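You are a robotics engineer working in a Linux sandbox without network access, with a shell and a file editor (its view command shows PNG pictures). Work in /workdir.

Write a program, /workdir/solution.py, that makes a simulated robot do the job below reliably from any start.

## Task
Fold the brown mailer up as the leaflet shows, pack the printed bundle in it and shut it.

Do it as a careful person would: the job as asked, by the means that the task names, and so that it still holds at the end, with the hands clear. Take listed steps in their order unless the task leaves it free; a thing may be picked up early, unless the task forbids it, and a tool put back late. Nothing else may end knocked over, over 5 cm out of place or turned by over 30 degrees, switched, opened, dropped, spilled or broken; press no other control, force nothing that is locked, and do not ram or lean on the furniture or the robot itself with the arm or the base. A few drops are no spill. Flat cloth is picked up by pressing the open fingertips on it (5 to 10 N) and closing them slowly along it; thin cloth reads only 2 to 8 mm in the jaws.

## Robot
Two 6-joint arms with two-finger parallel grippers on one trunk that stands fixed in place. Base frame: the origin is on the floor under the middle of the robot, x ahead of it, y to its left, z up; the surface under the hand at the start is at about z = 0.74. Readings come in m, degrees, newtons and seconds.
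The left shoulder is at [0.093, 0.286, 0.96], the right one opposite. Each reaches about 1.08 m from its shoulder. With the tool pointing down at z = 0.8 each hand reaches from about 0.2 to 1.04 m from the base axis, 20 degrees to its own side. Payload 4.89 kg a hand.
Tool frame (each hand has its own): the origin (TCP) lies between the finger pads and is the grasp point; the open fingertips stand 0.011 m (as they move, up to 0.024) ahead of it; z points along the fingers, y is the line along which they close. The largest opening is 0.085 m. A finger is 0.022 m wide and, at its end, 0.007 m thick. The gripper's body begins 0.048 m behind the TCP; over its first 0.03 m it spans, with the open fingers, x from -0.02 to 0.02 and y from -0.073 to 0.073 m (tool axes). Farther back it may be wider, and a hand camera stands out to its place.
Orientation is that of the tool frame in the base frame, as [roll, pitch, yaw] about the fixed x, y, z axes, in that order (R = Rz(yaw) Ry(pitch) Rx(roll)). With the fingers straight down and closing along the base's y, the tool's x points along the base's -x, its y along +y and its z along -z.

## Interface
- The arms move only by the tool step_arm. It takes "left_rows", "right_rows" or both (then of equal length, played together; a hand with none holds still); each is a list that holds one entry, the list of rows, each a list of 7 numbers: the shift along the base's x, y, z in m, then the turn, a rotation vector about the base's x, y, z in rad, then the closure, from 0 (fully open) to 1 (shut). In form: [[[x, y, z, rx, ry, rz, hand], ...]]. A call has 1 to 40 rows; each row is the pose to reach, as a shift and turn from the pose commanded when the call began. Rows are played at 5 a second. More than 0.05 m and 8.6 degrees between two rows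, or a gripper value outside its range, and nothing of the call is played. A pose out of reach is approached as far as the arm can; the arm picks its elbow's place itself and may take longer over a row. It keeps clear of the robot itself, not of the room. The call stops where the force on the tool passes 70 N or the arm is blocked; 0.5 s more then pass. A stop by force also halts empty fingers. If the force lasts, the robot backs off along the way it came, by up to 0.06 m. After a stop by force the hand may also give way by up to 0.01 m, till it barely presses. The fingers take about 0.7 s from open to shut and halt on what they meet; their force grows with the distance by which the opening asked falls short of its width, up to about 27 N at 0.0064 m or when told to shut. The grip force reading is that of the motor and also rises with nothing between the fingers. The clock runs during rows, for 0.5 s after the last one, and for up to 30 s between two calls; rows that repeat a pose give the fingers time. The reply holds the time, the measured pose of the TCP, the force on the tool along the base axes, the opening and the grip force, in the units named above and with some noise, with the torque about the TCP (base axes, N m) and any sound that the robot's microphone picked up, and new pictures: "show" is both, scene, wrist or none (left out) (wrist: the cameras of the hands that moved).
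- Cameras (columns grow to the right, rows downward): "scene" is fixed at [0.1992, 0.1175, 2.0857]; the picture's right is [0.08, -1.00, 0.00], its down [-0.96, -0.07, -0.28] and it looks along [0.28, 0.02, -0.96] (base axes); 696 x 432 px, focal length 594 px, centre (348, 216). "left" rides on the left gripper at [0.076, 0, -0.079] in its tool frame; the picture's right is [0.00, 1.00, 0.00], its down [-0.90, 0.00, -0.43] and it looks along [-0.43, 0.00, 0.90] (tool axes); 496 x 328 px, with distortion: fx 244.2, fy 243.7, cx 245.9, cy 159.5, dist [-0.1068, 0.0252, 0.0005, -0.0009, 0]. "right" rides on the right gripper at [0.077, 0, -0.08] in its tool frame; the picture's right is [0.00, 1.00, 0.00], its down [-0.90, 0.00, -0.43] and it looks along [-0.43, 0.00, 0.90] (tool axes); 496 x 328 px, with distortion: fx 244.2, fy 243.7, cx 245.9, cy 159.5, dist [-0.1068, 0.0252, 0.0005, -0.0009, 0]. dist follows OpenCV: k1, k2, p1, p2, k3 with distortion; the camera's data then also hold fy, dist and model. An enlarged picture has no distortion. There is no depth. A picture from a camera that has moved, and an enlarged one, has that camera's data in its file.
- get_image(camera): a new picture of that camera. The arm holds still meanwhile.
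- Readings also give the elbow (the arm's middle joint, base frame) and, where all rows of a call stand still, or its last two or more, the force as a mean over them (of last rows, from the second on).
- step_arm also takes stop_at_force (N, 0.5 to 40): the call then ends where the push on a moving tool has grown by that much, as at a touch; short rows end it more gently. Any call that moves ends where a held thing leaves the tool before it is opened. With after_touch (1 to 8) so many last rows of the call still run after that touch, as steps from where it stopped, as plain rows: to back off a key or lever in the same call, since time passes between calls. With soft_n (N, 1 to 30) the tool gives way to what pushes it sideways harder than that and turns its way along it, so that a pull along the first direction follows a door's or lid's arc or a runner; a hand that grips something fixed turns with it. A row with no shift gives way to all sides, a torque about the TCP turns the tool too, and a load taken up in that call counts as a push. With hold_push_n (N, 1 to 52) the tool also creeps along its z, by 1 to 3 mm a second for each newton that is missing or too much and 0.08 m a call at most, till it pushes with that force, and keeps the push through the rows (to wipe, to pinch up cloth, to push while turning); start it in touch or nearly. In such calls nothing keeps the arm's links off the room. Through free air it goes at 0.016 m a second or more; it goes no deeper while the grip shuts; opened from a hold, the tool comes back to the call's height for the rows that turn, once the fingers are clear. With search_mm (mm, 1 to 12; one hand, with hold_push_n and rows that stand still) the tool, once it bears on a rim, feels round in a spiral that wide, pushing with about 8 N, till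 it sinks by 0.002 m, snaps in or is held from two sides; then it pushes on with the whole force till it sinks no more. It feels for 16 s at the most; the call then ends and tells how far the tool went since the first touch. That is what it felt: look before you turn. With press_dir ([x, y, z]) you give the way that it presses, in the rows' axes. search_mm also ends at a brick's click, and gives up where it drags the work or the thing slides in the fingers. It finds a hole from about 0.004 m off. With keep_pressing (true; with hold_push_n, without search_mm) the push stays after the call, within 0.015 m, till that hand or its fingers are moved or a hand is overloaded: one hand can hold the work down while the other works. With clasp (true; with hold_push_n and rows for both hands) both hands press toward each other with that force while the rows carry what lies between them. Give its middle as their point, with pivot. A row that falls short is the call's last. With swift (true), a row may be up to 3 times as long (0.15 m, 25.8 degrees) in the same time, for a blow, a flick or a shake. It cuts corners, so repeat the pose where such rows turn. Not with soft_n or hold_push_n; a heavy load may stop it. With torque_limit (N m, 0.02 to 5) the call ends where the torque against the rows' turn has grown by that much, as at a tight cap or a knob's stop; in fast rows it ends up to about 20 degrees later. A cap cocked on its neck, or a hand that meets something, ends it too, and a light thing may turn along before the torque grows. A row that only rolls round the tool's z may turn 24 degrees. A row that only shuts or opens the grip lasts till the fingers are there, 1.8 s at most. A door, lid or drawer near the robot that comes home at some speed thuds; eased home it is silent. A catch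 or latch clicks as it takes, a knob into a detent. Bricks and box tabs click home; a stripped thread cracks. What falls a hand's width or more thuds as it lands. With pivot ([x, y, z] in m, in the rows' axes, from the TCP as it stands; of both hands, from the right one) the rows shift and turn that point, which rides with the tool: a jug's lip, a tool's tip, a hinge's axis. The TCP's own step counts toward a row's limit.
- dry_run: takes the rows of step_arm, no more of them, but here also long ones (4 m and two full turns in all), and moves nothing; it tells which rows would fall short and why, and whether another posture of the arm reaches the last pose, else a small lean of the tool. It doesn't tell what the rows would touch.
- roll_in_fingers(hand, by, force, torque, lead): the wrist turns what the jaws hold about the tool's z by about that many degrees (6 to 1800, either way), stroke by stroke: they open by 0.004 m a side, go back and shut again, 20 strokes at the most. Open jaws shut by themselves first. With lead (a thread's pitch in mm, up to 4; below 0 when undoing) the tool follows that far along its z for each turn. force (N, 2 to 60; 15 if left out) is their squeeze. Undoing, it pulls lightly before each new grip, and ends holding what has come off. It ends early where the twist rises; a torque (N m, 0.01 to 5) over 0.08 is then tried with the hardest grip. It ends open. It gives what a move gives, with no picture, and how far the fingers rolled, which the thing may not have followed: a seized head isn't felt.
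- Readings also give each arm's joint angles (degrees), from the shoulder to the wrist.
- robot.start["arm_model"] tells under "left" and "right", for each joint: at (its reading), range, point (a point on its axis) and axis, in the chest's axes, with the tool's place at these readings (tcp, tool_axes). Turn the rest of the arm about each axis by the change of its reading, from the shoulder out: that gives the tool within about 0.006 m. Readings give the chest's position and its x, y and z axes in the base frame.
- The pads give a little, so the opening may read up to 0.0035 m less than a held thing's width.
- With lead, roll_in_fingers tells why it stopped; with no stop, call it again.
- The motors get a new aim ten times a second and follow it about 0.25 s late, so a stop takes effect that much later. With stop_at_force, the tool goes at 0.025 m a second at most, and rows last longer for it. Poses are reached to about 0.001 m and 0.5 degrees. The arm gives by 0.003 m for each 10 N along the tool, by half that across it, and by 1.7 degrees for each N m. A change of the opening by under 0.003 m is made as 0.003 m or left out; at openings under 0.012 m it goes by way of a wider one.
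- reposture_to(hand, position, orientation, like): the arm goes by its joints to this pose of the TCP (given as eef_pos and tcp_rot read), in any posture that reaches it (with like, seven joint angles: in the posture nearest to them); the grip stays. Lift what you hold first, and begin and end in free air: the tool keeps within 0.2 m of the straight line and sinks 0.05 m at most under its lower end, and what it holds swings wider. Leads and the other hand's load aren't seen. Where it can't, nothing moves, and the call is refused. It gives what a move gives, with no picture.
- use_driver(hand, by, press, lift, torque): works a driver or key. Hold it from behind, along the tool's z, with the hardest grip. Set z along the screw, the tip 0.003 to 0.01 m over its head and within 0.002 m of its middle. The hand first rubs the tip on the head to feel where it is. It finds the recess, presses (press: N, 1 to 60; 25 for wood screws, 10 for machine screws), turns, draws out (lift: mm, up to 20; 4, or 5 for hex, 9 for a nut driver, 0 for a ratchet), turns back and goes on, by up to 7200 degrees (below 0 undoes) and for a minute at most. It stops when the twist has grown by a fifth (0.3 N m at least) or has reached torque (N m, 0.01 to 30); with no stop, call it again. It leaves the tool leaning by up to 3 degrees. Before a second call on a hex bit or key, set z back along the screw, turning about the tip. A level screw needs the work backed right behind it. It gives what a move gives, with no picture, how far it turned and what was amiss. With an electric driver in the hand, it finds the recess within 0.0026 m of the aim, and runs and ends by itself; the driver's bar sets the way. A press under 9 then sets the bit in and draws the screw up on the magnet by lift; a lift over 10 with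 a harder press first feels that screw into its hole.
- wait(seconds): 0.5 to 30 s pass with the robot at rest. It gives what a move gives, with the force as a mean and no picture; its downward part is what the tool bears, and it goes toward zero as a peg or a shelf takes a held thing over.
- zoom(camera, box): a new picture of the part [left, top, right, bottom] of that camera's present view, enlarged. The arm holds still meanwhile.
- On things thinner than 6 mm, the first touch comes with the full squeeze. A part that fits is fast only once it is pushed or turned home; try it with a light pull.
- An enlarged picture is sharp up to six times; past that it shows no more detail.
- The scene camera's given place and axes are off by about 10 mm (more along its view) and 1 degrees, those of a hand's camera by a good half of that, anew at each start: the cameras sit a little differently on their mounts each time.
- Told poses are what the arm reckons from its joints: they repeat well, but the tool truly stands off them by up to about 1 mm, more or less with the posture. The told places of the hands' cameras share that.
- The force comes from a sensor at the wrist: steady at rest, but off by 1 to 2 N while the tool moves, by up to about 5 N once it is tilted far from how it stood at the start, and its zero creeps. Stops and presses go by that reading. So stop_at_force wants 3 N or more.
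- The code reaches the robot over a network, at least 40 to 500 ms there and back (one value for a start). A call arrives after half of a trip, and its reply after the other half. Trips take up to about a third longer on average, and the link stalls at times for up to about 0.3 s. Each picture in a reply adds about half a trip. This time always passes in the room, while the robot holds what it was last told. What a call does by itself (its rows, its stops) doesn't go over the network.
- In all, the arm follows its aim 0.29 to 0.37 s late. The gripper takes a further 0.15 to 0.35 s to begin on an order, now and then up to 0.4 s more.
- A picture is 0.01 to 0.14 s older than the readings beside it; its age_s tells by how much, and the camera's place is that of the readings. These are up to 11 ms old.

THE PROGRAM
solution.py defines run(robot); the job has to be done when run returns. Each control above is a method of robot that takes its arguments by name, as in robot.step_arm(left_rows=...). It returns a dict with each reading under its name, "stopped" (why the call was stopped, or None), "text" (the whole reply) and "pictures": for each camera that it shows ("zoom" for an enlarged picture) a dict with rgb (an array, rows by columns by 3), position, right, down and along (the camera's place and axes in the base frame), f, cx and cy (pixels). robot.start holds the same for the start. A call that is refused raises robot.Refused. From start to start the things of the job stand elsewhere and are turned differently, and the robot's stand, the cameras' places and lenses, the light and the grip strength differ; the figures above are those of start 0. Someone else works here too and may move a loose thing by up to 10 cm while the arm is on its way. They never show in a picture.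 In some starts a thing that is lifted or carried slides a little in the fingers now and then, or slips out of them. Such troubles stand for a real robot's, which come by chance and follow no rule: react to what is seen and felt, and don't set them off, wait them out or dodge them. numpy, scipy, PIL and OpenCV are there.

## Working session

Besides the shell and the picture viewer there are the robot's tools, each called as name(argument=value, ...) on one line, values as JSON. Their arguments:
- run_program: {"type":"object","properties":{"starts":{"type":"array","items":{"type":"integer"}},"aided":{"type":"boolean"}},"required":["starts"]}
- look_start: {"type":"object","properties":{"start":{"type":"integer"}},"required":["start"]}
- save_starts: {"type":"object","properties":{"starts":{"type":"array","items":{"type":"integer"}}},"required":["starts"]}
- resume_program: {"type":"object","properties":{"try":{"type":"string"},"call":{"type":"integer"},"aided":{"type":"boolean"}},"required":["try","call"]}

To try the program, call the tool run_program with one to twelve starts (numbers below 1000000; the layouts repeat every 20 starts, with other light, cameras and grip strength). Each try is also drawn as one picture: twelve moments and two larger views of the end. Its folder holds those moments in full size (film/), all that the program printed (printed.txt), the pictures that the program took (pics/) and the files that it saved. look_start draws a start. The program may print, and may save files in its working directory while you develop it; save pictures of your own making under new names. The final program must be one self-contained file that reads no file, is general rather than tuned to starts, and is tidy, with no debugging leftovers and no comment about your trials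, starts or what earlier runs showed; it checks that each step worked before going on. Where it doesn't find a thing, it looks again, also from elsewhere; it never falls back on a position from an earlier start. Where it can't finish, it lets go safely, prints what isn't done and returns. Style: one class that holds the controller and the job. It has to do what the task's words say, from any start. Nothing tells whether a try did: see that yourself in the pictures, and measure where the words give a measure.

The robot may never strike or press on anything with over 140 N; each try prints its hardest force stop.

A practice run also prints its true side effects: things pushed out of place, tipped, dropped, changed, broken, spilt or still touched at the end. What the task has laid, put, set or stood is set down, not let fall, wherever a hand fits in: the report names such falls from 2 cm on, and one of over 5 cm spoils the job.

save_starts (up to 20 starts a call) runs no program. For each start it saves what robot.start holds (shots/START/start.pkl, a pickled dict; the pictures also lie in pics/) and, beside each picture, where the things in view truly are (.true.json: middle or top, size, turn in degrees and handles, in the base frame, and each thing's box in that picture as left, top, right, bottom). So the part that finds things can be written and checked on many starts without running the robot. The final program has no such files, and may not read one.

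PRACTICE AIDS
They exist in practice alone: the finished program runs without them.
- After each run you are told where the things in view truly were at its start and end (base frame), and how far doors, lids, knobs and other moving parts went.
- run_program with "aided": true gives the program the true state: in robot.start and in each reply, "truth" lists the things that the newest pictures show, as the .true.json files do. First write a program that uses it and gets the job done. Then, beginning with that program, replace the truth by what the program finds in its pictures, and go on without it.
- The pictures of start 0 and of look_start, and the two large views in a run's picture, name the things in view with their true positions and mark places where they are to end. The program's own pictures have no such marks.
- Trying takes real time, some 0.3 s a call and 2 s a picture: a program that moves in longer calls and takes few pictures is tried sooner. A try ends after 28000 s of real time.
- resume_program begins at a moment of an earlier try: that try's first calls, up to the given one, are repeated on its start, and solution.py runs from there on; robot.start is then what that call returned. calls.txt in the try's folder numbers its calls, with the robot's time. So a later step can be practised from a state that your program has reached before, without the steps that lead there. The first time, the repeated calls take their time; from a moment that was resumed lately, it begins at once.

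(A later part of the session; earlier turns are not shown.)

```bash
cd /workdir && cat src/1head.py src/2arms.py
```

```text
"""Folds a roll-end mailer up from its flat blank, packs the printed bundle in it and shuts it.

Lengths are in mm and angles in degrees. The mailer's frame has its origin on the table under the
middle of the mailer's floor, x to the right, y to the back (toward the lid) and z up. One hand
holds the mailer down while the other works; steps are written for the right hand as the worker
and are mirrored for the left. Card springs back, so each panel is over-folded, measured with the
hand cameras and folded again until it rests where it should.
"""
import contextlib
import re

import cv2
import numpy as np
from scipy.ndimage import median_filter
from scipy.spatial.transform import Rotation

HANDS = ('left', 'right')
CAMERAS = ('left', 'right', 'scene')
OPEN = 85.0
TABLE = 740.0
STIFFNESS = 3.0                                 # of an arm along its tool, N per mm
SQUARE = -90.0                                  # the mailer's yaw when its front faces the robot

CARD = 3.0
SIDE_X, EAR_X, WING_X, WALL_Y = 127.2, 123.9, 116.1, 51.3           # creases, from the middle
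WALL, STRIP, LID, FLAP = 53.1, 6.7, 99.7, 46.4                      # panels, crease to edge
RIM = WALL + CARD / 2
BUNDLE = (222.0, 44.0, 40.0)
BOARD = (240.0, 90.0, 6.0)                      # on which the bundle lies
BUNDLE_TOPS = [BUNDLE[2] + below for below in (0, BOARD[2], RIM / 2, RIM)]
LABEL_SCORE = 0.12                              # the least match that counts as the bundle's label


def vec(*values):
    return np.array(values, float)


def cos_sin(degrees):
    return np.cos(np.radians(degrees)), np.sin(np.radians(degrees))


def turn(axis, degrees):
    return Rotation.from_euler(axis, degrees, degrees=True)


def tool(spin=0.0, lean_x=0.0, lean_y=0.0):
    """Fingers down, closing along x, camera to the front; then spun, and the wrist leant toward +x and +y."""
    return turn('x', -lean_y) * turn('y', lean_x) * turn('z', spin + 90) * turn('y', 180)


def finger_reach(opening):
    """How far the fingertips stand ahead of the TCP."""
    return 24.0 - 57.0 * (1 - np.sqrt(1 - ((opening / 2 - 5.0) / 57.0) ** 2))


def blank_panels():
    """The flat blank: name -> (parent panel, a point on the crease, direction away from it, outline)."""
    def whole(half):
        return half + [(-x, y) for x, y in half[::-1] if x]

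    def across(half):
        return [(x, -y) for x, y in half] + half[::-1]

    rim, lid, top = WALL_Y + WALL, WALL_Y + WALL + LID, SIDE_X + WALL
    ear = [(EAR_X, 54.3), (166, 54.3), (170.3, 58.3), (170.3, 86.7), (148, 100.8), (EAR_X, 103)]
    wing = [(WING_X + x, rim + y) for x, y in ((0, 1), (11, 5), (22, 15), (35, 30), (43.4, 47), (43.4, 76), (0, 93))]
    panels = {
        'floor': (None, (0, 0), (0, 0), whole([(SIDE_X, -WALL_Y), (SIDE_X, WALL_Y)])),
        'front wall': ('floor', (0, -WALL_Y), (0, -1),
                       whole([(0, -94), (7.4, -97), (10.4, -rim), (EAR_X, -rim), (EAR_X, -WALL_Y)])),
        'back wall': ('floor', (0, WALL_Y), (0, 1), whole([(EAR_X, WALL_Y), (EAR_X, rim)])),
        'lid': ('back wall', (0, rim), (0, 1), whole([(WING_X, rim), (WING_X, lid)])),
        'tuck flap': ('lid', (0, lid), (0, 1),
                      whole([(111.4, lid), (111.4, 229), (108.5, 240), (100.5, 247.7), (90, lid + FLAP)]))}
    for hand, side in (('left', -1), ('right', 1)):
        for name, parent, x, outline in (
                ('front ear', 'front wall', EAR_X, [(x, -y) for x, y in ear[::-1]]),
                ('back ear', 'back wall', EAR_X, ear),
                ('outer wall', 'floor', SIDE_X, across([(SIDE_X, 52.3), (top, 52.3)])),
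                ('wall top', f'{hand} outer wall', top, across([(top, 48.5), (top + STRIP, 48.5)])),
                ('inner wall', f'{hand} wall top', top + STRIP,
                 across([(top + STRIP, 48.3), (237, 45.5), (237, 9), (239.3, 9)])),
                ('lid wing', 'lid', WING_X, wing)):
            panels[f'{hand} {name}'] = (parent, (side * x, 0), (side, 0), [(side * x, y) for x, y in outline[::side]])
    return panels


PANELS = blank_panels()
NAMES = list(PANELS)
# What the cameras estimate: the mailer's pose, each crease's angle and each camera's error of mounting.
UNKNOWNS = ['x', 'y', 'z', 'yaw'] + NAMES[1:] + [(camera, k) for camera in CAMERAS for k in range(6)]


class MailerJob:
    """The controller and the job."""

    def __init__(self, robot):
        self.robot = robot
        self.reading = robot.start
        self.aim = {hand: (*self.measured(hand), min(OPEN, self.opening(hand))) for hand in HANDS}
        self.heard = ''
        self.side = 1
        self.carrying = None                    # while the bundle is held, the goal at which it was taken
        self.known = {**dict.fromkeys(UNKNOWNS, 0.0), 'z': TABLE, 'yaw': SQUARE}
        self.bundle = None
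        self.board = None
        self.limits = {}
        self.build_model()

    # ------------------------------------------------------------------ readings and poses

    @property
    def worker(self):
        return 'right' if self.side > 0 else 'left'

    @property
    def holder(self):
        return 'left' if self.side > 0 else 'right'

    def measured(self, hand):
        return (vec(*self.reading[f'{hand}_eef_pos']) * 1000,
                Rotation.from_euler('xyz', self.reading[f'{hand}_tcp_rot'], degrees=True))

    def opening(self, hand):
        return self.reading[f'{hand}_width'] * 1000

    def push(self, hand):
        """The force with which a hand presses down."""
        return self.reading[f'{hand}_contact_force'][2]

    def frame(self, pose=None):
        x, y, yaw = self.pose() if pose is None else pose
        return vec(x, y, self.known['z']), turn('z', yaw)

    def pose(self):
        return vec(self.known['x'], self.known['y'], self.known['yaw'])

    def tip(self, point, rotation, opening=0.0, offset=(0, 0, 0), pose=None):
        """The goal that brings the fingertips' middle, plus an offset in tool axes, to a point of the mailer."""
        origin, axes = self.frame(pose)
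        mirror, flip = vec(self.side, 1, 1), vec(1, self.side, 1)
        rotation = axes * Rotation.from_matrix(mirror[:, None] * rotation.as_matrix() * flip)
        reach = vec(0, 0, finger_reach(opening)) + flip * offset
        return origin + axes.apply(mirror * point) - rotation.apply(reach), rotation, opening

    def tip_now(self, hand):
        """Where a hand's fingertips are, in the mailer's frame."""
        (position, rotation), (origin, axes) = self.measured(hand), self.frame()
        ahead = rotation.apply([0, 0, finger_reach(self.opening(hand))])
        return axes.inv().apply(position + ahead - origin) * (self.side, 1, 1)

    def touch(self, point, rotation, toward=(0, 0, -1), pose=None):
        """The goal at which the shut fingertips, coming in a direction, just touch a point."""
        corner = np.clip(8 * rotation.inv().apply(vec(*toward) / np.linalg.norm(toward)), -1, 1)
        return self.tip(point, rotation, offset=corner * (11, 7, 0), pose=pose)

    def hover(self, point, rotation, opening=0.0):
        """A goal over the mailer that doesn't turn with it."""
        return self.tip(point, rotation, opening, pose=(self.known['x'], self.known['y'], SQUARE))

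    def home(self, end=1):
        """Clear of the mailer at the worker's end (1) or the holder's (-1), with all of it in view."""
        return self.hover((200 * end, 10, 200), tool(75 * end, 25 * end))

    def front_view(self):
        return self.hover((190, -30, 170), tool(0, 15))

    def lid_view(self):
        return self.hover((165, 30, 190), tool(0, 25, -15))

    # ------------------------------------------------------------------ moving

    @staticmethod
    def between(start, goal, share):
        swing = (goal[1] * start[1].inv()).as_rotvec()
        return (start[0] + (goal[0] - start[0]) * share, Rotation.from_rotvec(swing * share) * start[1],
                start[2] + (goal[2] - start[2]) * share)

    def move(self, worker=None, holder=None, step=35, rest=0, **options):
        """Takes each hand through its goal or list of goals, at most `step` mm a row, then rests for some rows."""
        paths = {hand: path if isinstance(path, list) else [path]
                 for hand, path in ((self.worker, worker), (self.holder, holder)) if path is not None}
        rows, now = [], {hand: self.aim[hand] for hand in paths}
        for k in range(max(map(len, paths.values()))):
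            goals = {hand: path[min(k, len(path) - 1)] for hand, path in paths.items()}
            count = max(1, *(int(np.ceil(max(np.linalg.norm(goal[0] - now[hand][0]) / step,
                                             np.degrees((goal[1] * now[hand][1].inv()).magnitude()) / 8) - 1e-6))
                             for hand, goal in goals.items()))
            rows += [{hand: self.between(now[hand], goals[hand], (i + 1) / count) for hand in goals}
                     for i in range(count)]
            now = goals
        self.play(rows + rows[-1:] * rest, options)

    def play(self, rows, options):
        """Plays rows, each a goal for one or both hands."""
        while rows:
            batch, before = rows[:40], dict(self.aim)
            lists = {f'{hand}_rows': [[self.row(before[hand], goals[hand]) for goals in batch]] for hand in batch[0]}
            reply = self.note(self.robot.step_arm(show='none', **lists, **options))
            stopped = reply['stopped'] or next((key for key in reply if 'out of reach' in key), None)
            if not stopped:
                self.aim.update(batch[-1])
                rows = rows[40:]
                continue
            row = re.search(r'row (\d+)', stopped)
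            rows = [{**before, **goals} for goals in rows[int(row.group(1)) - 1 if row else 0:]]
            self.aim = {hand: (*self.measured(hand), rows[0][hand][2]) for hand in HANDS}
            if self.carrying or 'left the tool' not in stopped:
                raise RuntimeError(f'an arm was stopped ({stopped})')
            # Card that slid out from between the fingers is no fault. The stop has eased both hands.
            rows.insert(0, {hand: self.between(self.aim[hand], rows[0][hand], 0.5) for hand in HANDS})

    @staticmethod
    def row(start, goal):
        return [*map(float, (goal[0] - start[0]) / 1000), *map(float, (goal[1] * start[1].inv()).as_rotvec()),
                float(np.clip(1 - goal[2] / OPEN, 0, 1))]

    def note(self, reply):
        self.reading = reply
        self.heard += ' '.join(re.findall(r'heard: .*', reply['text']))
        return reply

    def wait(self, seconds):
        self.note(self.robot.wait(seconds=seconds))

    def raised(self, hand, by):
        position, rotation, opening = self.aim[hand]
        return position + (0, 0, by), rotation, opening

    def hold(self, point, rotation, newtons=33, ranges=None):
        """Holds the mailer down at a point, and checks before and after that it still lies there."""
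        self.move(holder=self.touch(vec(*point) + (0, 0, 85), rotation), rest=1)
        self.confirm(20, ranges)
        self.press(point, rotation, newtons)
        self.confirm(10, ranges)

    def press(self, point, rotation, newtons, approach=()):
        """Presses the holder's fingertips on a point of the mailer."""
        self.move(holder=[*approach, self.touch(vec(*point) + (0, 0, 8), rotation)], step=20)
        depth, free = 0, self.push(self.holder)
        for _ in range(4):
            depth += (newtons - self.push(self.holder) + free) / STIFFNESS
            self.move(holder=self.touch(vec(*point) - (0, 0, depth), rotation), step=4)
            if free > 8 or self.push(self.holder) < free + 4:
                raise RuntimeError('the holding hand did not land on the mailer as expected')
            if abs(self.push(self.holder) - free - newtons) < 4:
                break

    def release(self):
        """Lifts the holder off the mailer and takes it home."""
        self.move(holder=[self.raised(self.holder, 125 - self.tip_now(self.holder)[2]), self.home(-1)], rest=1)

    def retreat(self):
        """Sets down what is carried and takes both hands home; one that the other blocks has a second turn."""
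        if self.carrying:
            self.set_down()
        for role, hand, end in 2 * [('worker', self.worker, 1), ('holder', self.holder, -1)]:
            with contextlib.suppress(RuntimeError):
                self.draw_back(role, hand, self.home(end))

    def draw_back(self, role, hand, home):
        """Lets go and draws a hand back along its fingers, up and home."""
        (position, rotation), opening = self.measured(hand), self.opening(hand)
        if np.linalg.norm(position - home[0]) > 30:
            opening = min(OPEN, opening + 12) if opening > 1.5 else 0.0
            back = position - rotation.apply([0, 0, 45])
            above = vec(*back[:2], max(back[2], self.known['z'] + 230))
            self.move(**{role: (position, rotation, opening)}, rest=3)
            self.move(**{role: [(back, rotation, opening), (above, rotation, opening), home]}, step=20, rest=1)
```

```bash
cd /workdir && cat src/3eyes.py
```

```text
    # ------------------------------------------------------------------ pictures

    def picture(self, camera):
        return self.prepare(camera, self.robot.get_image(camera=camera)['pictures'][camera])

    def prepare(self, camera, raw):
        """A picture as brightness and brownness, with the hands as balls that may hide things."""
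        rgb = raw['rgb'].astype(np.float32)
        smooth = np.log(cv2.GaussianBlur(rgb, (0, 0), 0.8) + 8)
        bright = np.log(cv2.GaussianBlur(rgb.mean(2), (0, 0), 0.5) + 8)
        brown = smooth[..., 0] - smooth[..., 2]
        brown = (brown - np.median(brown[bright > np.percentile(bright, 35)])) / 0.35
        balls = []
        for hand in HANDS:
            (position, rotation), half = self.measured(hand), self.opening(hand) / 2
            ahead = finger_reach(2 * half)
            parts = [(0, 0, z, 50) for z in range(-120, -300, -50)] + [(0, 0, -70, 40)]
            parts += [(0, k * y, z, radius) for k in (-1, 1) for y, z, radius in (
                (half + 2, ahead - 7, 14), (half + 3, ahead - 22, 15), (half + 7, ahead - 40, 17),
                (half + 17, ahead - 54, 18), (half / 2 + 34, -45, 18), (half / 4 + 46, -62, 20))]
            if hand != camera:
                parts.append((76, 0, -90, 30))
                parts += [(x, 0, ahead, 33) for x in range(-100, 101, 25) if self.carrying and hand == self.worker]
            balls += [(*(position + rotation.apply(part[:3])), part[3]) for part in parts]
        return {**raw, 'camera': camera, 'layers': np.dstack([bright, brown]).astype(np.float32), 'balls': vec(*balls)}

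    def viewpoint(self, picture):
        """The camera's true place and its axes, as rows."""
        error = vec(*(self.known[picture['camera'], k] for k in range(6)))
        axes = vec(picture['right'], picture['down'], picture['along'])
        return (vec(*picture['position']) * 1000 + error[:3] @ axes,
                cv2.Rodrigues(np.radians(error[3:]))[0].T @ axes)

    def read_at(self, picture, points):
        """Brightness and brownness at a table of points in the base frame; NaN outside the picture."""
        place, axes = self.viewpoint(picture)
        local = (points - place) @ axes.T
        depth = np.maximum(local[..., 2], 1e-3)
        x, y = np.clip(local[..., 0] / depth, -1.6, 1.6), np.clip(local[..., 1] / depth, -1.6, 1.6)
        k1, k2, p1, p2, k3 = picture.get('dist', np.zeros(5))
        square = x * x + y * y
        gain = 1 + square * (k1 + square * (k2 + square * k3))
        u = picture['cx'] + picture['f'] * (x * gain + 2 * p1 * x * y + p2 * (square + 2 * x * x))
        v = picture['cy'] + picture.get('fy', picture['f']) * (y * gain + p1 * (square + 2 * y * y) + 2 * p2 * x * y)
        return cv2.remap(picture['layers'], (u - 0.5).astype(np.float32), (v - 0.5).astype(np.float32),
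                         cv2.INTER_LINEAR, borderMode=cv2.BORDER_CONSTANT, borderValue=(np.nan, np.nan))

    def behind_hands(self, picture, points):
        place = self.viewpoint(picture)[0]
        rays, middles = points - place, picture['balls'][:, :3] - place
        distance = np.linalg.norm(rays, axis=-1, keepdims=True)
        along = np.clip(rays / distance @ middles.T, 0, distance)
        apart = (middles ** 2).sum(1) - 2 * along * (rays / distance @ middles.T) + along ** 2
        return (apart < picture['balls'][:, 3] ** 2).any(-1)

    def plan_view(self, picture, xs, ys, height):
        """A picture redrawn on a level plane, rows along the base's x; NaN where it shows nothing."""
        points = np.stack(np.meshgrid(xs, ys, [self.known['z'] + height], indexing='ij'), -1)[:, :, 0]
        view = self.read_at(picture, points)
        view[self.behind_hands(picture, points)] = np.nan
        if self.limits.get(1):
            view[points[..., 0] > self.limits[1][0] + self.limits[1][1] * points[..., 1]] = np.nan
        return view

    def search(self, pictures, score, points, weights, middle, reach, yaws, cell):
        """The best poses (x, y, yaw, mean score) of weighted points, on a grid round a middle, best first."""
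        steps, margin = int(reach / cell), int(np.linalg.norm(points[:, :2], axis=1).max() / cell) + 2
        span = np.arange(-steps - margin, steps + margin + 1) * cell
        heights, maps = np.round(points[:, 2] / cell / 3) * cell * 3, {}
        for height in set(heights):
            views = [score(self.plan_view(picture, middle[0] + span, middle[1] + span,
                                          points[heights == height, 2].mean())) for picture in pictures]
            maps[height] = np.nansum(views, 0) / np.maximum(np.isfinite(views).sum(0), 1)
        found, size = [], 2 * steps + 1
        for yaw in yaws:
            cells = np.round(turn('z', yaw).apply(points)[:, :2] / cell).astype(int) + margin
            total = sum(weight * maps[height][i:i + size, j:j + size]
                        for (i, j), height, weight in zip(cells, heights, weights)) / np.abs(weights).sum()
            i, j = np.unravel_index(total.argmax(), total.shape)
            found.append((middle[0] + (i - steps) * cell, middle[1] + (j - steps) * cell, yaw, total[i, j]))
        return sorted(found, key=lambda pose: -pose[3])

    # ------------------------------------------------------------------ the mailer's model

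    def build_model(self):
        """Draws the blank's panels into a map and sets points along their edges and over their faces."""
        self.panel_map = np.full((1100, 1100), 255, np.uint8)
        self.moves_with = np.eye(len(NAMES), dtype=bool)
        marks = []
        for index, (parent, _, _, outline) in enumerate(PANELS.values()):
            cv2.fillPoly(self.panel_map, [np.round(vec(*outline) * 2 + 550).astype(np.int32)], index)
            if parent:
                self.moves_with[index] |= self.moves_with[NAMES.index(parent)]
            for start, end in zip(vec(*outline), np.roll(outline, -1, 0)):
                length = np.linalg.norm(end - start)
                along, count = (end - start) / length, int(length / 6)
                marks += [(*(start + (end - start) * (k + 0.5) / count), 0, *along, 0, along[1], -along[0], 0, index)
                          for k in range(count)]
        marks = vec(*marks)
        self.marks, self.owner = marks[:, :9].reshape(-1, 3, 3), marks[:, 9].astype(int)
        self.is_cut = self.panel_at(self.marks[:, 0] + self.marks[:, 2] * 0.9) == 255
        grid = np.stack(np.meshgrid(np.arange(-230, 231, 10.0), np.arange(-98, 250, 10.0), [0]), -1).reshape(-1, 3)
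        self.faces = grid[self.panel_at(grid) < 255]

    def panel_at(self, flat):
        column, row = (np.clip(flat[..., k] * 2 + 550.5, 0, 1099).astype(int) for k in (0, 1))
        return self.panel_map[row, column]

    def panel_frames(self):
        """Each panel's turn and shift from the flat blank into the base frame."""
        origin, axes = self.frame()
        turns, shifts = [axes.as_matrix()], [origin + (0, 0, CARD / 2)]
        for name in NAMES[1:]:
            parent, (x, y), (out_x, out_y), _ = PANELS[name]
            fold = cv2.Rodrigues(vec(out_y, -out_x, 0) * np.radians(self.known[name]))[0]
            parent = NAMES.index(parent)
            turns.append(turns[parent] @ fold)
            shifts.append(shifts[parent] + turns[parent] @ (vec(x, y, 0) - fold @ (x, y, 0)))
        return np.array(turns), np.array(shifts)

    def card_depth(self, place, points, frames, skip):
        """How far behind each point its line of sight meets a panel other than `skip`."""
        turns, shifts = frames
        distance = np.linalg.norm(points - place, axis=1)
        rays = np.einsum('pji,nj->npi', turns, (points - place) / distance[:, None])
        start = np.einsum('pji,pj->pi', turns, place - shifts)
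        depth = -start[:, 2] / (rays[..., 2] + 1e-9)
        panels = np.arange(len(turns))
        met = (self.panel_at(start + depth[..., None] * rays) == panels) & (depth > 0) & (panels != skip[:, None])
        return np.where(met, depth, np.inf).min(1) - distance

    def edges(self, picture, reach, only=None):
        """The mailer's edges that a picture should show, and how well it shows each at offsets across it.

        Returns each edge point's panel, its motion in pixels by each unknown, and its match (0 to 1)
        at each half pixel within `reach`.
        """
        frames, (place, axes) = self.panel_frames(), self.viewpoint(picture)
        chosen = slice(None) if only is None else only[self.owner]
        owner, turns = self.owner[chosen], frames[0][self.owner[chosen]]
        points, along, outward = np.einsum('nij,nkj->kni', turns, self.marks[chosen])
        points = points + frames[1][owner]
        distance = np.linalg.norm(points - place, axis=1)
        across = np.cross(along, points - place) / distance[:, None]
        slant = np.linalg.norm(across, axis=1)
        across *= (np.where((across * outward).sum(1) < 0, -1, 1) / np.maximum(slant, 1e-6))[:, None]
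        pixel = np.hypot((points - place) @ axes[2] / picture['f'], 0.5)
        half = CARD / 2 * np.abs((across * turns[:, :, 2]).sum(1))
        dark = self.is_cut[chosen] & ((outward * (points - place)).sum(1) < 0) & (half > 0.55 * pixel)
        beyond = self.card_depth(place, points + across * (half + 2.5)[:, None], frames, owner)
        within = self.card_depth(place, points - across * (half + 1)[:, None], frames, owner)
        seen = ((beyond > np.where(self.is_cut[chosen], 6, 25)) & (within > -2) & (slant > 0.35)
                & ~self.behind_hands(picture, points) & np.isfinite(self.read_at(picture, points[None])[0, :, 0]))
        if not seen.any():
            return owner[seen], np.zeros((0, len(UNKNOWNS))), np.zeros((0, 4 * reach + 1))
        owner, points, along, across, pixel, half, dark, on_table = (
            values[seen] for values in (owner, points, along, across, pixel, half, dark, np.isinf(beyond)))

        offsets = np.arange(-2 * reach - 10, 2 * reach + 11) / 2 * pixel[:, None] + np.where(dark, 0, half)[:, None]
        line = points[:, None] + offsets[..., None] * across[:, None]
        samples = np.array([self.read_at(picture, line + k * along[:, None]) for k in (-3, -1, 1, 3)])
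        bright, brown, ripple = samples[..., 0].mean(0), samples[..., 1].mean(0), samples[..., 0].std(0)

        def at(layer, pixels):
            shift = np.clip(np.round(2 * np.ones(len(layer)) * pixels), -10, 10).astype(int)
            return np.take_along_axis(layer, np.arange(10, 4 * reach + 11) + shift[:, None], 1)

        flank = half / pixel + 1
        groove = np.tanh(np.maximum(np.minimum(at(bright, flank), at(bright, -flank)) - at(bright, 0), 0) / 0.4)
        flutes = np.tanh(np.maximum(at(ripple, 0) - np.maximum(at(ripple, flank), at(ripple, -flank)), 0) / 0.15)
        step = np.tanh(np.abs(at(bright, 1) - at(bright, -1)) / 0.4)
        colour = np.tanh(np.maximum(at(brown, -2) - at(brown, 2), 0) / 0.7)
        match = np.where(dark[:, None], np.maximum(groove, flutes), step)
        match = np.nan_to_num(np.where(on_table[:, None], (match + colour) / 2, match))

        motion = np.zeros((len(points), len(UNKNOWNS)))
        motion[:, :3] = across
        motion[:, 3] = np.radians(np.cross(points - frames[1][0], across)[:, 2])
        for index, (_, (x, y), (out_x, out_y), _) in enumerate(list(PANELS.values())[1:], 1):
            lever = points - frames[0][index] @ (x, y, 0) - frames[1][index]
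            motion[:, 3 + index] = (np.radians(np.cross(lever, across) @ (frames[0][index] @ (out_y, -out_x, 0)))
                                    * self.moves_with[owner, index])
        first = UNKNOWNS.index((picture['camera'], 0))
        motion[:, first:first + 3] = -across @ axes.T
        motion[:, first + 3:first + 6] = -np.radians(np.cross(points - place, across) @ axes.T)
        return owner, motion / pixel[:, None], match

    def vote(self, pictures, reach, only=None):
        """The shift and turn of the mailer, up to `reach` mm, that most of its edges agree on."""
        _, motion, match = map(np.concatenate, zip(*(self.edges(picture, 30, only) for picture in pictures)))
        match = cv2.blur(match, (3, 1)) if len(match) else match
        shifts = np.arange(-reach, reach + 1)
        grid = np.stack(np.meshgrid(shifts, shifts, np.arange(-reach, reach + 1) / 3), -1).reshape(-1, 3)
        total = np.zeros(len(grid))
        for gain, row in zip(motion[:, [0, 1, 3]], match):
            total += np.interp(grid @ gain, np.arange(-60, 61) / 2, row, 0, 0)
        return grid[(total - 1e-3 * np.abs(grid).sum(1)).argmax()]

    def shift_pose(self, change):
        self.known.update(zip(('x', 'y', 'yaw'), self.pose() + change))

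    def stripe(self, picture):
        """How well the orange stripe shows on the lid, whose edges, once shut, look like the walls' rims."""
        axes, shift = (values[NAMES.index('lid')] for values in self.panel_frames())
        if (self.viewpoint(picture)[0] - shift) @ axes[:, 2] > -60:
            return 0
        points = vec(*((x, y, -CARD / 2) for x in range(-85, 86, 10) for y in (128, 135, 142))) @ axes.T + shift
        brown = self.read_at(picture, points[None])[0, ~self.behind_hands(picture, points), 1]
        return np.nansum(np.clip(brown - 3, -1, 1))

    def cover(self, picture, only):
        """How far these panels, where no other is in line with them, fall on brown rather than off it."""
        frames, place, owner = self.panel_frames(), self.viewpoint(picture)[0], self.panel_at(self.faces)
        points = np.einsum('nij,nj->ni', frames[0][owner], self.faces) + frames[1][owner]
        brown = self.read_at(picture, points[None])[0, :, 1]
        seen = np.isfinite(brown) & ~self.behind_hands(picture, points)
        others, chosen = brown[seen & ~only[owner]], seen & only[owner]
        if len(others) < 20 or not chosen.any():
            return 0
        points, owner, brown = points[chosen], owner[chosen], brown[chosen]
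        facing = np.abs(((points - place) * frames[0][owner, :, 2]).sum(1)) / np.linalg.norm(points - place, axis=1)
        alone = np.isinf(self.card_depth(place, points, frames, owner))
        return (alone * facing * np.clip(4 * (brown - np.percentile(others, 35)) + 2, -1, 1)).sum()

    def scan(self, pictures, name, angles, expected=None):
        """Sets a crease to the one of these angles at which its panels fit the pictures best; returns how well."""
        only = self.moves_with[:, NAMES.index(name)]
        totals = np.zeros(len(angles)) if expected is None else 5 * np.exp(-((angles - expected) / 14) ** 4)
        for index, angle in enumerate(angles):
            self.known[name] = angle
            for picture in pictures:
                totals[index] += (self.edges(picture, 1, only)[2].max(1) - 0.25).sum() + 0.2 * self.cover(picture, only)
                totals[index] += 2.5 * self.stripe(picture) if name == 'lid' else 0
        self.known[name] = float(angles[totals.argmax()])
        return totals.max()

    def refine(self, pictures, spread, windows=(3, 2, 2), shifts=None):
        """Fits the unknowns in `spread` (name -> how far it may be off) to the edges nearby."""
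        spread = vec(*(spread.get(name, 0) for name in UNKNOWNS))
        moved = np.zeros(len(UNKNOWNS))
        for window in windows:
            motions, misses, weights = [], [], []
            for picture, shift in zip(pictures, shifts or [np.zeros(3)] * len(pictures)):
                reach = 30 if shifts else window + 1
                _, motion, match = self.edges(picture, reach)
                offsets = np.arange(-2 * reach, 2 * reach + 1) / 2
                match = match * (np.abs(offsets - (motion[:, [0, 1, 3]] @ shift)[:, None]) <= window)
                near = (np.abs(offsets - offsets[match.argmax(1), None]) <= 1.5) * match ** 4
                motions.append(motion * spread)
                misses.append(near @ offsets / (near.sum(1) + 1e-9))
                weights.append(match.max(1) ** 2)
            motion, miss, weight = map(np.concatenate, (motions, misses, weights))
            change, trust, shifts = np.zeros(len(UNKNOWNS)), weight, None
            for _ in range(6):
                change = np.linalg.solve((motion.T * trust) @ motion + np.eye(len(change)),
                                         motion.T @ (trust * miss) - moved)
                trust = weight / (1 + ((miss - motion @ change) / 0.7) ** 2)
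            moved += change
            for name, value in zip(UNKNOWNS, change * spread):
                self.known[name] += value

    def agreement(self, pictures, name='floor'):
        """The share of the edge points of a panel, and of those that hang on it, that the pictures bear out."""
        only = self.moves_with[:, NAMES.index(name)]
        match = np.concatenate([self.edges(picture, 1, only)[2].max(1) for picture in pictures])
        return (match > 0.3).sum() / (len(match) + 3)

    def fit(self, pictures, ranges):
        """Fits the pose, the creases in `ranges` (name -> lowest and highest angle) and, loosely, all folded ones."""
        steady = ~self.moves_with[:, [NAMES.index(name) for name in ranges]].any(1)
        expected = dict(self.known)
        self.shift_pose(self.vote(pictures, 12, steady))
        for _ in range(2 if ranges else 1):
            for name, (low, high) in ranges.items():
                angles = np.arange(low, high + 0.1, 1.0 if name == 'back wall' else 2.0)
                self.scan(pictures, name, angles, expected[name])
            folded = [name for name in NAMES[1:]
                      if abs(self.known[name]) > 10 and not name.endswith(('wall top', 'inner wall'))]
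            spread = dict.fromkeys([*ranges, *folded], 3.0)
            self.refine(pictures, {**spread, 'lid': 2.0 * (self.known['back wall'] > 10), 'x': 5, 'y': 5, 'yaw': 3})
        return self.agreement(pictures)

    def candidates(self, pictures, middle, reach, yaws):
        """Poses at which the mailer, folded as it is, covers brown with bare table round it."""
        (origin, axes), (turns, shifts) = self.frame(), self.panel_frames()
        flat = np.stack(np.meshgrid(np.arange(-270, 271, 15.0), np.arange(-132, 290, 15.0), [0]), -1).reshape(-1, 3)
        panel = self.panel_at(flat)
        card = np.einsum('nij,nj->ni', turns[panel[panel < 255]], flat[panel < 255]) + shifts[panel[panel < 255]]
        card = axes.inv().apply(card - origin)
        apart = np.linalg.norm(flat[:, None, :2] - card[:, :2], axis=2).min(1)
        table = flat[(apart > 14) & (apart < 40)]
        weights = np.r_[np.full(len(card), 1 / len(card)), np.full(len(table), -1 / len(table))]
        return self.search(pictures, lambda view: np.clip(4 * view[..., 1] - 2, -1, 1), np.vstack([card, table]),
                           weights, middle, reach, yaws, 5)

    def look(self, ranges=None, anywhere=False):
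        """Measures where the mailer is, and the creases in `ranges`; returns how far it has moved."""
        ranges, before, start = ranges or {}, dict(self.known), self.pose()
        pictures = [self.picture(hand) for hand in HANDS if not self.carrying or hand == self.holder]
        if anywhere or self.fit(pictures, ranges) < 0.6:
            self.known = dict(before)
            x, y, yaw, _ = self.candidates(pictures, start, 130, start[2] + np.arange(-30, 31, 2))[0]
            self.known.update(x=x, y=y, yaw=yaw)
            if self.fit(pictures, ranges) < 0.6:
                self.known = before
                raise RuntimeError('the mailer is not to be seen where it was')
        change = self.pose() - start
        return np.linalg.norm(change * (1, 1, 2))

    def confirm(self, tolerance, ranges=None):
        if self.look(ranges) > tolerance:
            raise RuntimeError('the mailer has been moved')

    def find_again(self, ranges):
        """Looks for the mailer from one place after another."""
        for (x, y, z), spin, lean in (((200, 10, 200), 75, 25), ((190, -40, 280), 0, 10), ((170, 60, 330), -40, 0)):
            self.move(self.hover((x, y, z), tool(spin, lean)), self.hover((-x, y, z), tool(-spin, -lean)), rest=1)
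            with contextlib.suppress(RuntimeError):
                self.look(ranges, anywhere=True)
                self.move(self.home(), self.home(-1), rest=1)
                return
        raise RuntimeError('the mailer could not be found')

    # ------------------------------------------------------------------ the scene

    def survey(self):
        """Finds the blank, learns from it how the cameras sit, and finds what stands round it."""
        pictures = [self.picture(camera) for camera in CAMERAS]
        x, y, yaw, _ = self.candidates(pictures, (500, 0), 500, np.arange(-180, 180, 4))[0]
        self.known.update(x=x, y=y, yaw=yaw)
        pictures = []
        for (x, y, z), spin, lean in (((150, 130, 300), 0, 0), ((140, -30, 280), 0, 0), ((160, 50, 260), -55, 0),
                                      ((190, -20, 170), 0, 15), ((190, 50, 190), 75, 28)):
            self.move(self.hover((x, y, z), tool(spin, lean)), self.hover((-x, y, z), tool(-spin, -lean)), rest=1)
            pictures += [self.picture(hand) for hand in HANDS]
        self.calibrate(pictures)
        if self.agreement(pictures) < 0.6:
            raise RuntimeError('the blank is not to be seen clearly')
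        self.limits = {way: self.border(pictures, way) for way in (-1, 1)}
        self.bundle = self.label_pose(pictures, [BOARD[2] + BUNDLE[2]], self.pose(), 650)
        if self.bundle[4] < LABEL_SCORE:
            self.look_round_for_bundle()
        self.board = self.bundle

    def calibrate(self, pictures):
        x, y, yaw, _ = self.candidates(pictures, self.pose(), 150, self.known['yaw'] + np.arange(-24, 25, 2))[0]
        self.known.update(x=x, y=y, yaw=yaw)
        spread = {(hand, k): 6 if k < 3 else 1 for hand in HANDS for k in range(6)}
        self.refine(pictures, {**spread, 'x': 20, 'y': 20, 'yaw': 5}, (4, 4, 3, 2, 2),
                    [self.vote([picture], 18) for picture in pictures])

    def border(self, pictures, way):
        """The nearest long line across the table before (-1) or behind (1) the mailer: its x at y = 0 and its slope."""
        xs, ys = self.known['x'] + way * np.arange(-150, 600, 2.0), np.arange(-320, 321, 8.0)
        views = np.array([self.plan_view(picture, xs, self.known['y'] + ys, 0) for picture in pictures])
        steps = np.tanh((views[:, 4:, :, 0] - views[:, :-4, :, 0]) * way / 0.3)
        steps[~(views[:, :-4, :, 1] < 0.4)] = np.nan
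        steps = np.nansum(steps, 0) * way / np.maximum(np.isfinite(steps).sum(0), 1)
        steps -= median_filter(steps, (15, 1))
        rows, slopes = np.arange(85, 295), np.arange(-0.45, 0.451, 0.01) / (1 if way > 0 else 4)
        shear = np.round(way * slopes[:, None] * ys / 2).astype(int)
        score = np.abs(steps[rows[:, None, None] + shear, np.arange(len(ys))].mean(2))
        if score.max() < 0.14:
            return None
        first = np.argmax(score.max(1) > 0.14)
        row, slope = np.unravel_index(score[first:first + 20].argmax(), (20, len(slopes)))
        return xs[rows[first + row] + 2] - slopes[slope] * self.known['y'], slopes[slope]

    def label_pose(self, pictures, heights, middle, reach):
        """The bundle's (x, y, yaw, top's height, score), from the two orange fields on its top."""
        def orange(view):
            return np.tanh(view[..., 1] / 4) * 2 - 0.5

        def fields(gap, height):
            rim = [(side * x, y * 18, 0, y) for side in (-1, 1) for x in np.linspace(24, 86, 8) for y in (-1, 1)]
            rim = vec(*rim, *((side * x, y, side * out, 0) for side in (-1, 1) for x, out in ((96, 1), (14.5, -1))
                              for y in np.linspace(-9, 9, 5)))
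            inside, outside = list(rim[:, :2] - gap * rim[:, 2:]), list(rim[:, :2] + gap * rim[:, 2:])
            return (np.c_[inside + outside, np.full(len(inside + outside), height)],
                    np.r_[np.ones(len(inside)), -np.ones(len(outside))])

        fits = []
        for height in heights:
            rough = self.search(pictures, orange, *fields(7, height), middle, reach, np.arange(0, 180, 3), 4)[0]
            yaws = rough[2] + np.arange(-4, 4.1, 0.5)
            fine = self.search(pictures, orange, *fields(1.5, height), rough, 10, yaws, 0.7)[0]
            fits.append((*fine[:3], height, fine[3]))
        return max(fits, key=lambda fit: fit[4])
```

```bash
cd /workdir && sed -n 1,330p src/4job.py
```

```text
    # ------------------------------------------------------------------ room to work

    def crowding(self, poses, points, front):
        """For each pose, by how far points of the mailer's frame reach into the leaflet, the board or over the edge."""
        cos, sin = cos_sin(poses[:, 2:])
        x = poses[:, :1] + cos * points[:, 0] - sin * points[:, 1]
        y = poses[:, 1:2] + sin * points[:, 0] + cos * points[:, 1]
        cos, sin = cos_sin(self.board[2])
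        dx, dy = x - self.board[0], y - self.board[1]
        overlaps = [np.minimum(BOARD[0] / 2 - np.abs(cos * dx + sin * dy),
                               BOARD[1] / 2 - np.abs(cos * dy - sin * dx)).max(1) + 12]
        if self.limits[1]:
            overlaps.append((x - self.limits[1][0] - self.limits[1][1] * y).max(1) + 14)
        if self.limits[-1]:
            overlaps.append(2 * (self.limits[-1][0] + self.limits[-1][1] * poses[:, 1] + front - poses[:, 0]))
        return np.maximum(overlaps, 0).sum(0)

    def footprint(self):
        (origin, axes), (turns, shifts) = self.frame(), self.panel_frames()
        points = np.einsum('nij,nj->ni', turns[self.owner], self.marks[:, 0]) + shifts[self.owner]
        return axes.inv().apply(points - origin)[::3, :2]

    def make_room(self):
        """Slides the mailer, if need be, to where it lies square and in reach, with room for the hands round it."""
        front, back, side = (125, 260, 240) if self.known['back wall'] < 70 else (100, 150, 300)
        room = vec(*((x, back) for x in range(-100, 101, 50)),
                   *((k * side, y) for k in (-1, 1) for y in range(-80, 81, 20)))
        grid = np.stack(np.meshgrid(np.arange(300, 560, 4.0), np.arange(-100, 360, 8.0), [SQUARE]), -1).reshape(-1, 3)
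        for _ in range(5):
            body, now = self.footprint(), self.pose()
            poses = np.vstack([grid, now])
            cost = (self.crowding(poses, np.vstack([body, room]), front) + 0.1 * np.abs(poses[:, 0] - 470)
                    + 0.03 * np.abs(poses[:, 1] - 200))
            goal = grid[cost[:-1].argmin()]
            if cost[-1] < cost.min() + 3 and abs(now[2] - SQUARE) < 4:
                return
            shares = np.linspace(0, 1, 7)[1:, None]
            ways = [now + (goal - now) * shares + np.sin(np.pi * shares) * (dx, dy, 0)
                    for dx in (0, -20, -40, -60) for dy in (0, 25, -25, 50, -50)]
            self.drag(min(ways, key=lambda way: self.crowding(way, body, 20).sum()))
        raise RuntimeError('the mailer could not be slid to a place with room round it')

    def drag(self, way):
        """Slides the mailer through poses with a light press of both hands, each on its side wall or beside it."""
        def spot(end, height, pose):
            outer, skew = self.known[f'{HANDS[end > 0]} outer wall'], pose[2] - SQUARE
            if self.known['back wall'] < 10:
                point, rotation = (end * 150, 0, CARD), turn('z', -skew) * tool(skew, end * 12, 20)
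            elif outer < 10:
                point, rotation = (end * 150, 0, CARD), tool(0, end * 20)
            elif outer < 75:
                point, rotation = (end * 60, -4, CARD), tool(0, end * 20, -10)
            else:
                point, rotation = (end * EAR_X, -12, RIM + CARD / 2), tool(0, end * 38)
            return self.touch(vec(*point) + (0, 0, height), rotation, pose=pose)

        def both(height, poses=None):
            return [[spot(end, height, pose) for pose in poses or [self.pose()]] for end in (1, -1)]

        self.side, start = 1, self.pose()
        self.move(*both(85), rest=1)
        if self.look() < 10:
            self.move(*both(6), step=20)
            self.move(*both(-3), step=4, rest=1)
            self.move(*both(-3, list(way + self.pose() - start)), step=8)
            self.shift_pose(way[-1] - start)
            self.move(*both(85))
        self.move(self.home(), self.home(-1), rest=1)
        self.look(anywhere=True)

    # ------------------------------------------------------------------ folding

    def fold(self, name, push, top, wanted, limit, dwell=10, view=None):
        """Over-folds a panel with `push`, further each time, until it springs back to about the wanted angle."""
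        for _ in range(4):
            if self.known[name] > wanted - 4:
                return
            push(top, dwell)
            self.move(view or self.home(), rest=1)
            self.known[name] = wanted
            self.look({name: (0, 124)})
            if self.known[name] > 45:
                top += min(1.5 * (wanted - self.known[name]), 10)
                top, dwell = min(top, limit), 30 if top > limit else dwell
        if self.known[name] < wanted - 12:
            raise RuntimeError(f'the {name} stays at {self.known[name]:.0f} degrees')

    def lifter(self, heading, crease, flipped=False):
        """Goals for the open fingers' leading corners, by distance beyond a crease and height."""
        def goal(distance, height, lean=0, skew=0, roll=0):
            rotation = (turn('z', heading + np.degrees(skew / 67)) * turn('y', -np.degrees(roll / 67))
                        * tool(180 * flipped, 0, -lean))
            return self.tip(turn('z', heading).apply([0, -crease - distance, height]), rotation, 60,
                            (11 if flipped else -11, 0, 0))
        return goal

    def pry(self, goal, edge, push):
        """Gets under a flat panel's edge: one finger lifts it by friction, then the other takes it over lower down.

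        Returns a maker of goals that follow the edge up.
        """
        self.move(goal(edge + 9, 70, 0, 6))
        self.move(goal(edge + 9, 5, 0, 6), step=15)
        self.move(goal(edge + 9, -1.5, 0, 6), step=3)
        table, give = self.tip_now(self.worker)[2] + 0.1, push / 3
        self.move([goal(edge + 9, table + 0.6, 0, 6), goal(edge + 6, table, 0, 6),
                   goal(edge + 3 - give, table, 0, 6)], step=3)
        start, inward = goal(edge + 9, table, 0, 6)[0], goal(edge + 8, table, 0, 6)[0]
        edge += 6 - (self.measured(self.worker)[0] - start) @ (inward - start)
        near = edge - give
        self.move(goal(near + 3, table, 0, 6))
        self.move(goal(near + 3, table + 3, 0, 6, 6), rest=1)
        self.move([goal(near + 0.8, table + 3, 0, 0, 6), goal(near + 3, table + 3, 0, -6, 6),
                   goal(near + 3, table + 1, 0, -6, 0), goal(near, table + 1.5)])
        return near - 0.7, table

    @staticmethod
    def under_edge(goal, radius, table, stations):
        """Goals at which an edge at each (angle, height on the fingers, lean) rides on the fingers."""
        return [goal(radius * cos_sin(angle)[0] - high * cos_sin(lean)[1],
                     table + radius * cos_sin(angle)[1] - high * cos_sin(lean)[0], lean)
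                for angle, high, lean in stations]

    def front_wall(self):
        self.side = 1
        self.hold((0, 6, CARD), tool(-90, 0, 35), 40)
        self.fold('front wall', self.push_front_wall, 156, 87, 162)
        self.release()

    def push_front_wall(self, top, dwell):
        goal, rest = self.lifter(0, WALL_Y), self.known['front wall']

        def face(angle):
            cos, sin = cos_sin(angle)
            return goal(41 * cos + 1.5 * sin, 1.5 + 41 * sin - 1.5 * cos, 10)

        self.move(goal(70, 110))
        radius, table = WALL - 4, 0
        if rest < 10:
            radius, table = self.pry(goal, WALL, 13)
        else:
            self.move(goal(WALL * cos_sin(rest)[0] + 15, max(2, WALL * cos_sin(rest)[1] - 14), 10), step=15)
        stations = [(14, 6, 8), (22, 6, 15), (32, 8, 15), (45, 10, 15), (60, 12, 15)]
        self.move(self.under_edge(goal, radius, table, [station for station in stations if station[0] > rest])
                  + [face(angle) for angle in np.linspace(max(75, rest - 5), top, 8)], step=7)
        self.wait(dwell)
        self.move([face(angle) for angle in np.linspace(top, 60, 6)] + [goal(40, 110)], step=15)

    def back_wall(self):
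        spot, rotation = vec(-155, -10, CARD), tool(90, -40)
        if self.known['back wall'] < 10:
            self.break_back_crease()
            self.side = -1
            self.press(spot, rotation, 34, [self.tip((-175, -10, 90), rotation)])
            self.move([self.tip((70, 10, 125), tool(90, 15)), self.home()], rest=1)
            self.look({'back wall': (0, 60)})
        else:
            self.side = -1
            self.hold(spot, rotation, 34)
        self.fold('back wall', self.push_back_wall, 152, 87, 156, 15)
        self.release()

    def break_back_crease(self):
        """The lid's crease would give before the back wall's, so that one is broken first, with the floor as a lever.

        The mailer would then tip over backward, so it ends held down.
        """
        def pinch(tilt, opening=0.0, radius=16, press=0):
            angle = self.known['front wall'] + 0.75 * tilt
            (cos, sin), (wall_cos, wall_sin) = cos_sin(tilt), cos_sin(angle)
            point = (70, WALL_Y - 2 * WALL_Y * cos - radius * wall_cos,
                     1.5 + 2 * WALL_Y * sin + radius * wall_sin - press)
            return self.tip(point, turn('x', 90 - angle) * tool(90, 15), opening)

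        self.side = 1
        self.hold((-35, 70, CARD), tool(-90, -20, 35), 28)
        self.move(pinch(0, 30, 90))
        self.move(pinch(0, 30), step=20)
        self.move(pinch(0), rest=2)
        self.move([pinch(tilt) for tilt in (*np.linspace(0, 56, 7)[1:], 44, 32)], step=10)
        self.move(holder=[self.touch((-35, 70, 13), tool(-90, -20, 35)), self.tip((-70, 60, 140), tool(-90, -20, 15)),
                          self.tip((-70, 10, 140), tool(-90, -15))])
        self.move([pinch(tilt) for tilt in (21, 10, 0)] + [pinch(0, press=2)], step=10)
        self.press((-70, 10, CARD), tool(-90, -15), 15)
        self.move([pinch(0, 30)] * 3 + [pinch(0, 30, 90), self.home()], rest=1)
        self.known['back wall'] = 22
        self.look({'back wall': (0, 60)})

    def behind_lid(self, angle, radius=WALL + LID + FLAP):
        """The worker's goal at the outside of the back wall, lid and tuck flap, which stand at an angle."""
        cos, sin = cos_sin(angle)
        drop = np.interp(angle, (14, 30, 80, 105), (12, 22, 22, 0))
        return self.touch((-50, WALL_Y + radius * cos + 1.5 * sin, 1.5 + radius * sin - 1.5 * cos - drop),
                          tool(0, 0, np.interp(angle, (90, 125), (0, 22))), (0, -sin, min(cos, 0)))

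    def push_back_wall(self, top, dwell):
        rest = self.known['back wall']
        cos, sin = cos_sin(rest)
        if rest < 45:
            way = [self.tip((-50, WALL_Y + 199 * cos + 20, height), tool()) for height in (170, max(199 * sin - 20, 4))]
        else:
            way = [self.tip((-50, 170, 240), tool()), self.behind_lid(rest - 12)]
        self.move([self.tip((190, 130, 240), tool())] + way)
        rising = [(angle, 199) for angle in (rest + 2, 22, 30, 38, 46, 55, 68, 80)]
        leaning = [(95, 190), (108, 175), (120, 150), (132, 100), (141, 60)]
        self.move([self.behind_lid(angle, radius) for angle, radius in rising + leaning if angle >= rest + 2], step=14)
        self.move(self.behind_lid(top, 43), step=6)
        self.wait(dwell)
        self.move([self.behind_lid(angle, radius) for angle, radius in leaning[::-1] + [(80, 199), (62, 199)]]
                  + [self.tip((-50, 170, 240), tool()), self.tip((190, 130, 240), tool())], step=20)

    def ears(self, side):
        self.side = side
        ranges = {f'{self.worker} {end} ear': (-60, 124) for end in ('front', 'back')}
        self.hold((-10, -4, CARD), tool(0, -22, -10), ranges=ranges)
        for end, name in ((1, 'back ear'), (-1, 'front ear')):
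            self.fold(f'{self.worker} {name}', lambda top, dwell: self.push_ear(end, name, top, dwell), 160, 90, 172)
        self.release()

    def push_ear(self, end, name, top, dwell):
        def face(angle, gap=0.0, shift=(0, 0, 0)):
            cos, sin = cos_sin(angle)
            along, normal = vec(cos, -end * sin, 0), vec(-sin, -end * cos, 0)
            rotation = tool() if end < 0 else tool(90, np.interp(angle, (-20, 60, 160), (38, 28, 5)),
                                                   -np.interp(angle, (60, 160), (20, 30)))
            shaft = rotation.apply([0, 0, -1])
            higher = shaft / shaft[2] * (24, 24, 0)
            thickness = np.abs(rotation.inv().apply(normal)) @ (11, 7, 0)
            return self.tip(vec(EAR_X, end * WALL_Y, 22) + 30 * along - normal * (1.5 + thickness + gap)
                            - higher * np.clip(higher @ normal / 4, 0, 1) + shift, rotation)

        start = self.known[f'{self.worker} {name}'] - 20
        self.move([face(start, 6, (0, 0, 88))] if end < 0 else
                  [self.tip((215, 30, 90), tool(90, 20, -10)), face(start, 6, (45, 0, 23))])
        self.move(face(start, 6), step=20)
        self.move([face(angle) for angle in np.linspace(start + 15, top, 11)], step=10)
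        self.wait(dwell)
        self.move([face(angle) for angle in np.linspace(top, 70, 6)] + [face(70, 8)]
                  + [face(70, 8, (0, 0, 80) if end < 0 else (45, 0, 60))], step=15)

    def straighten_walls(self):
        """Folding the ears drags the long walls outward; an ear on a leaning wall would hold its side wall up."""
        rotation = tool(0, 15)
        self.look({'front wall': (66, 104), 'back wall': (66, 104)})
        if self.known['front wall'] < 87:
            way = [self.tip((90, -90, 130), rotation), self.tip((90, -85, 42), rotation)]
            self.move(way)
            self.move(self.tip((90, -60, 42), rotation), step=6, rest=4)
            self.move(way[::-1] + [self.home()])
        if self.known['back wall'] < 87:
            way = [self.tip(point, rotation) for point in ((200, 0, 230), (170, 125, 230), (80, 125, 180))]
            self.move(way)
            self.move(self.tip((80, 52, 180), rotation), step=10, rest=4)
            self.move(way[::-1] + [self.home()], rest=1)
        self.look({'front wall': (66, 104), 'back wall': (66, 104)})

    def side_wall(self, side):
        self.side = side
        outer, top, _ = self.side_creases()
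        self.hold((-10, -4, CARD), tool(0, -22, -10))
        if self.known[f'{self.holder} outer wall'] < 75:
            self.straighten_walls()
        if self.known[outer] > 5:
            self.look_at_side()
        for _ in range(3):
            if self.known[outer] + self.known[top] > 15:
                break
            self.raise_side()
            self.move(self.front_view(), rest=1)
            self.look({outer: (0, 60), top: (-4, 40)})
        self.move(holder=self.raised(self.holder, (self.push(self.holder) - 16) / STIFFNESS))
        for _ in range(3):
            self.heard = ''
            if self.known[outer] < 75:
                self.roll_side()
            self.seat_tab()
            self.look_at_side('click' in self.heard)
            if 'click' in self.heard:
                break
        if self.known[outer] < 75:
            raise RuntimeError(f'the {self.worker} side wall does not stay up')
        for end in ('front', 'back'):
            self.known.update({f'{end} wall': 88.5, f'{self.worker} {end} ear': 89.5})
        self.move(self.home())
        self.release()

    def side_creases(self):
        return [f'{self.worker} {name}' for name in ('outer wall', 'wall top', 'inner wall')]

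    def look_at_side(self, locked=False):
        """Tells whether the worker's side lies open, has sprung back as a hook or stands rolled up."""
        creases, shapes = self.side_creases(), [(89.5, 94, 85)]
        self.move([self.raised(self.worker, 50), self.front_view()], rest=1)
        if not locked:
            pictures, fits = [self.picture(hand) for hand in HANDS], []
            for shape in shapes + [(0, curl, curl) for curl in range(0, 66, 4)]:
                self.known.update(zip(creases, shape))
                score = self.scan(pictures, creases[0], [shape[0]] if shape[0] else np.arange(0, 70, 2.0))
                fits.append((score, [self.known[name] for name in creases]))
            shapes = [max(fits)[1]]
        self.known.update(zip(creases, shapes[0]))

    def raise_side(self):
        crease = SIDE_X + WALL + STRIP / 2
        goal = self.lifter(90, crease, flipped=True)

        def arc(angle, radius, lean):
            return goal(radius * cos_sin(angle)[0] + SIDE_X - crease, 1.5 + radius * cos_sin(angle)[1], lean)

        self.move(self.tip((240, -10, 130), tool(), 60))
        radius, table = self.pry(goal, 52.4, 8)
        stations = [(14, 6, 8), (22, 6, 15), (32, 8, 22), (45, 12, 32), (52, 20, 42)]
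        self.move(self.under_edge(goal, radius, table, stations), step=6)
        self.move([arc(14, 76, 44), arc(25, 72, 45), arc(45, 70, 45), arc(70, 70, 45)], step=8)
        self.move([arc(50, 70, 45), arc(25, 72, 45), arc(15, 120, 43), arc(30, 160, 20)], step=15)

    def roll_side(self):
        """Stands the side up and rolls its inner wall over the ears, between the fingers."""
        def arc(angle, radius, lean):
            cos, sin = cos_sin(angle)
            return self.touch((SIDE_X + radius * cos, -12, 1.5 + radius * sin), tool(0, lean), (-1, 0, 0))

        def roll(angle, radius, opening=None, outer=90):
            (cos, sin), (half_cos, half_sin) = cos_sin(angle), cos_sin(angle / 2)
            x, _, z = turn('y', 90 - outer).apply([1.5 * cos - STRIP * half_sin - radius * sin, 0,
                                                   WALL + STRIP * half_cos + radius * cos + 1.5 * sin])
            x += 7 * (angle + outer < 180)
            opening = opening or 1.7 - x
            return self.tip((SIDE_X + x + opening / 2, -12, 1.5 + z), tool(), opening)
```

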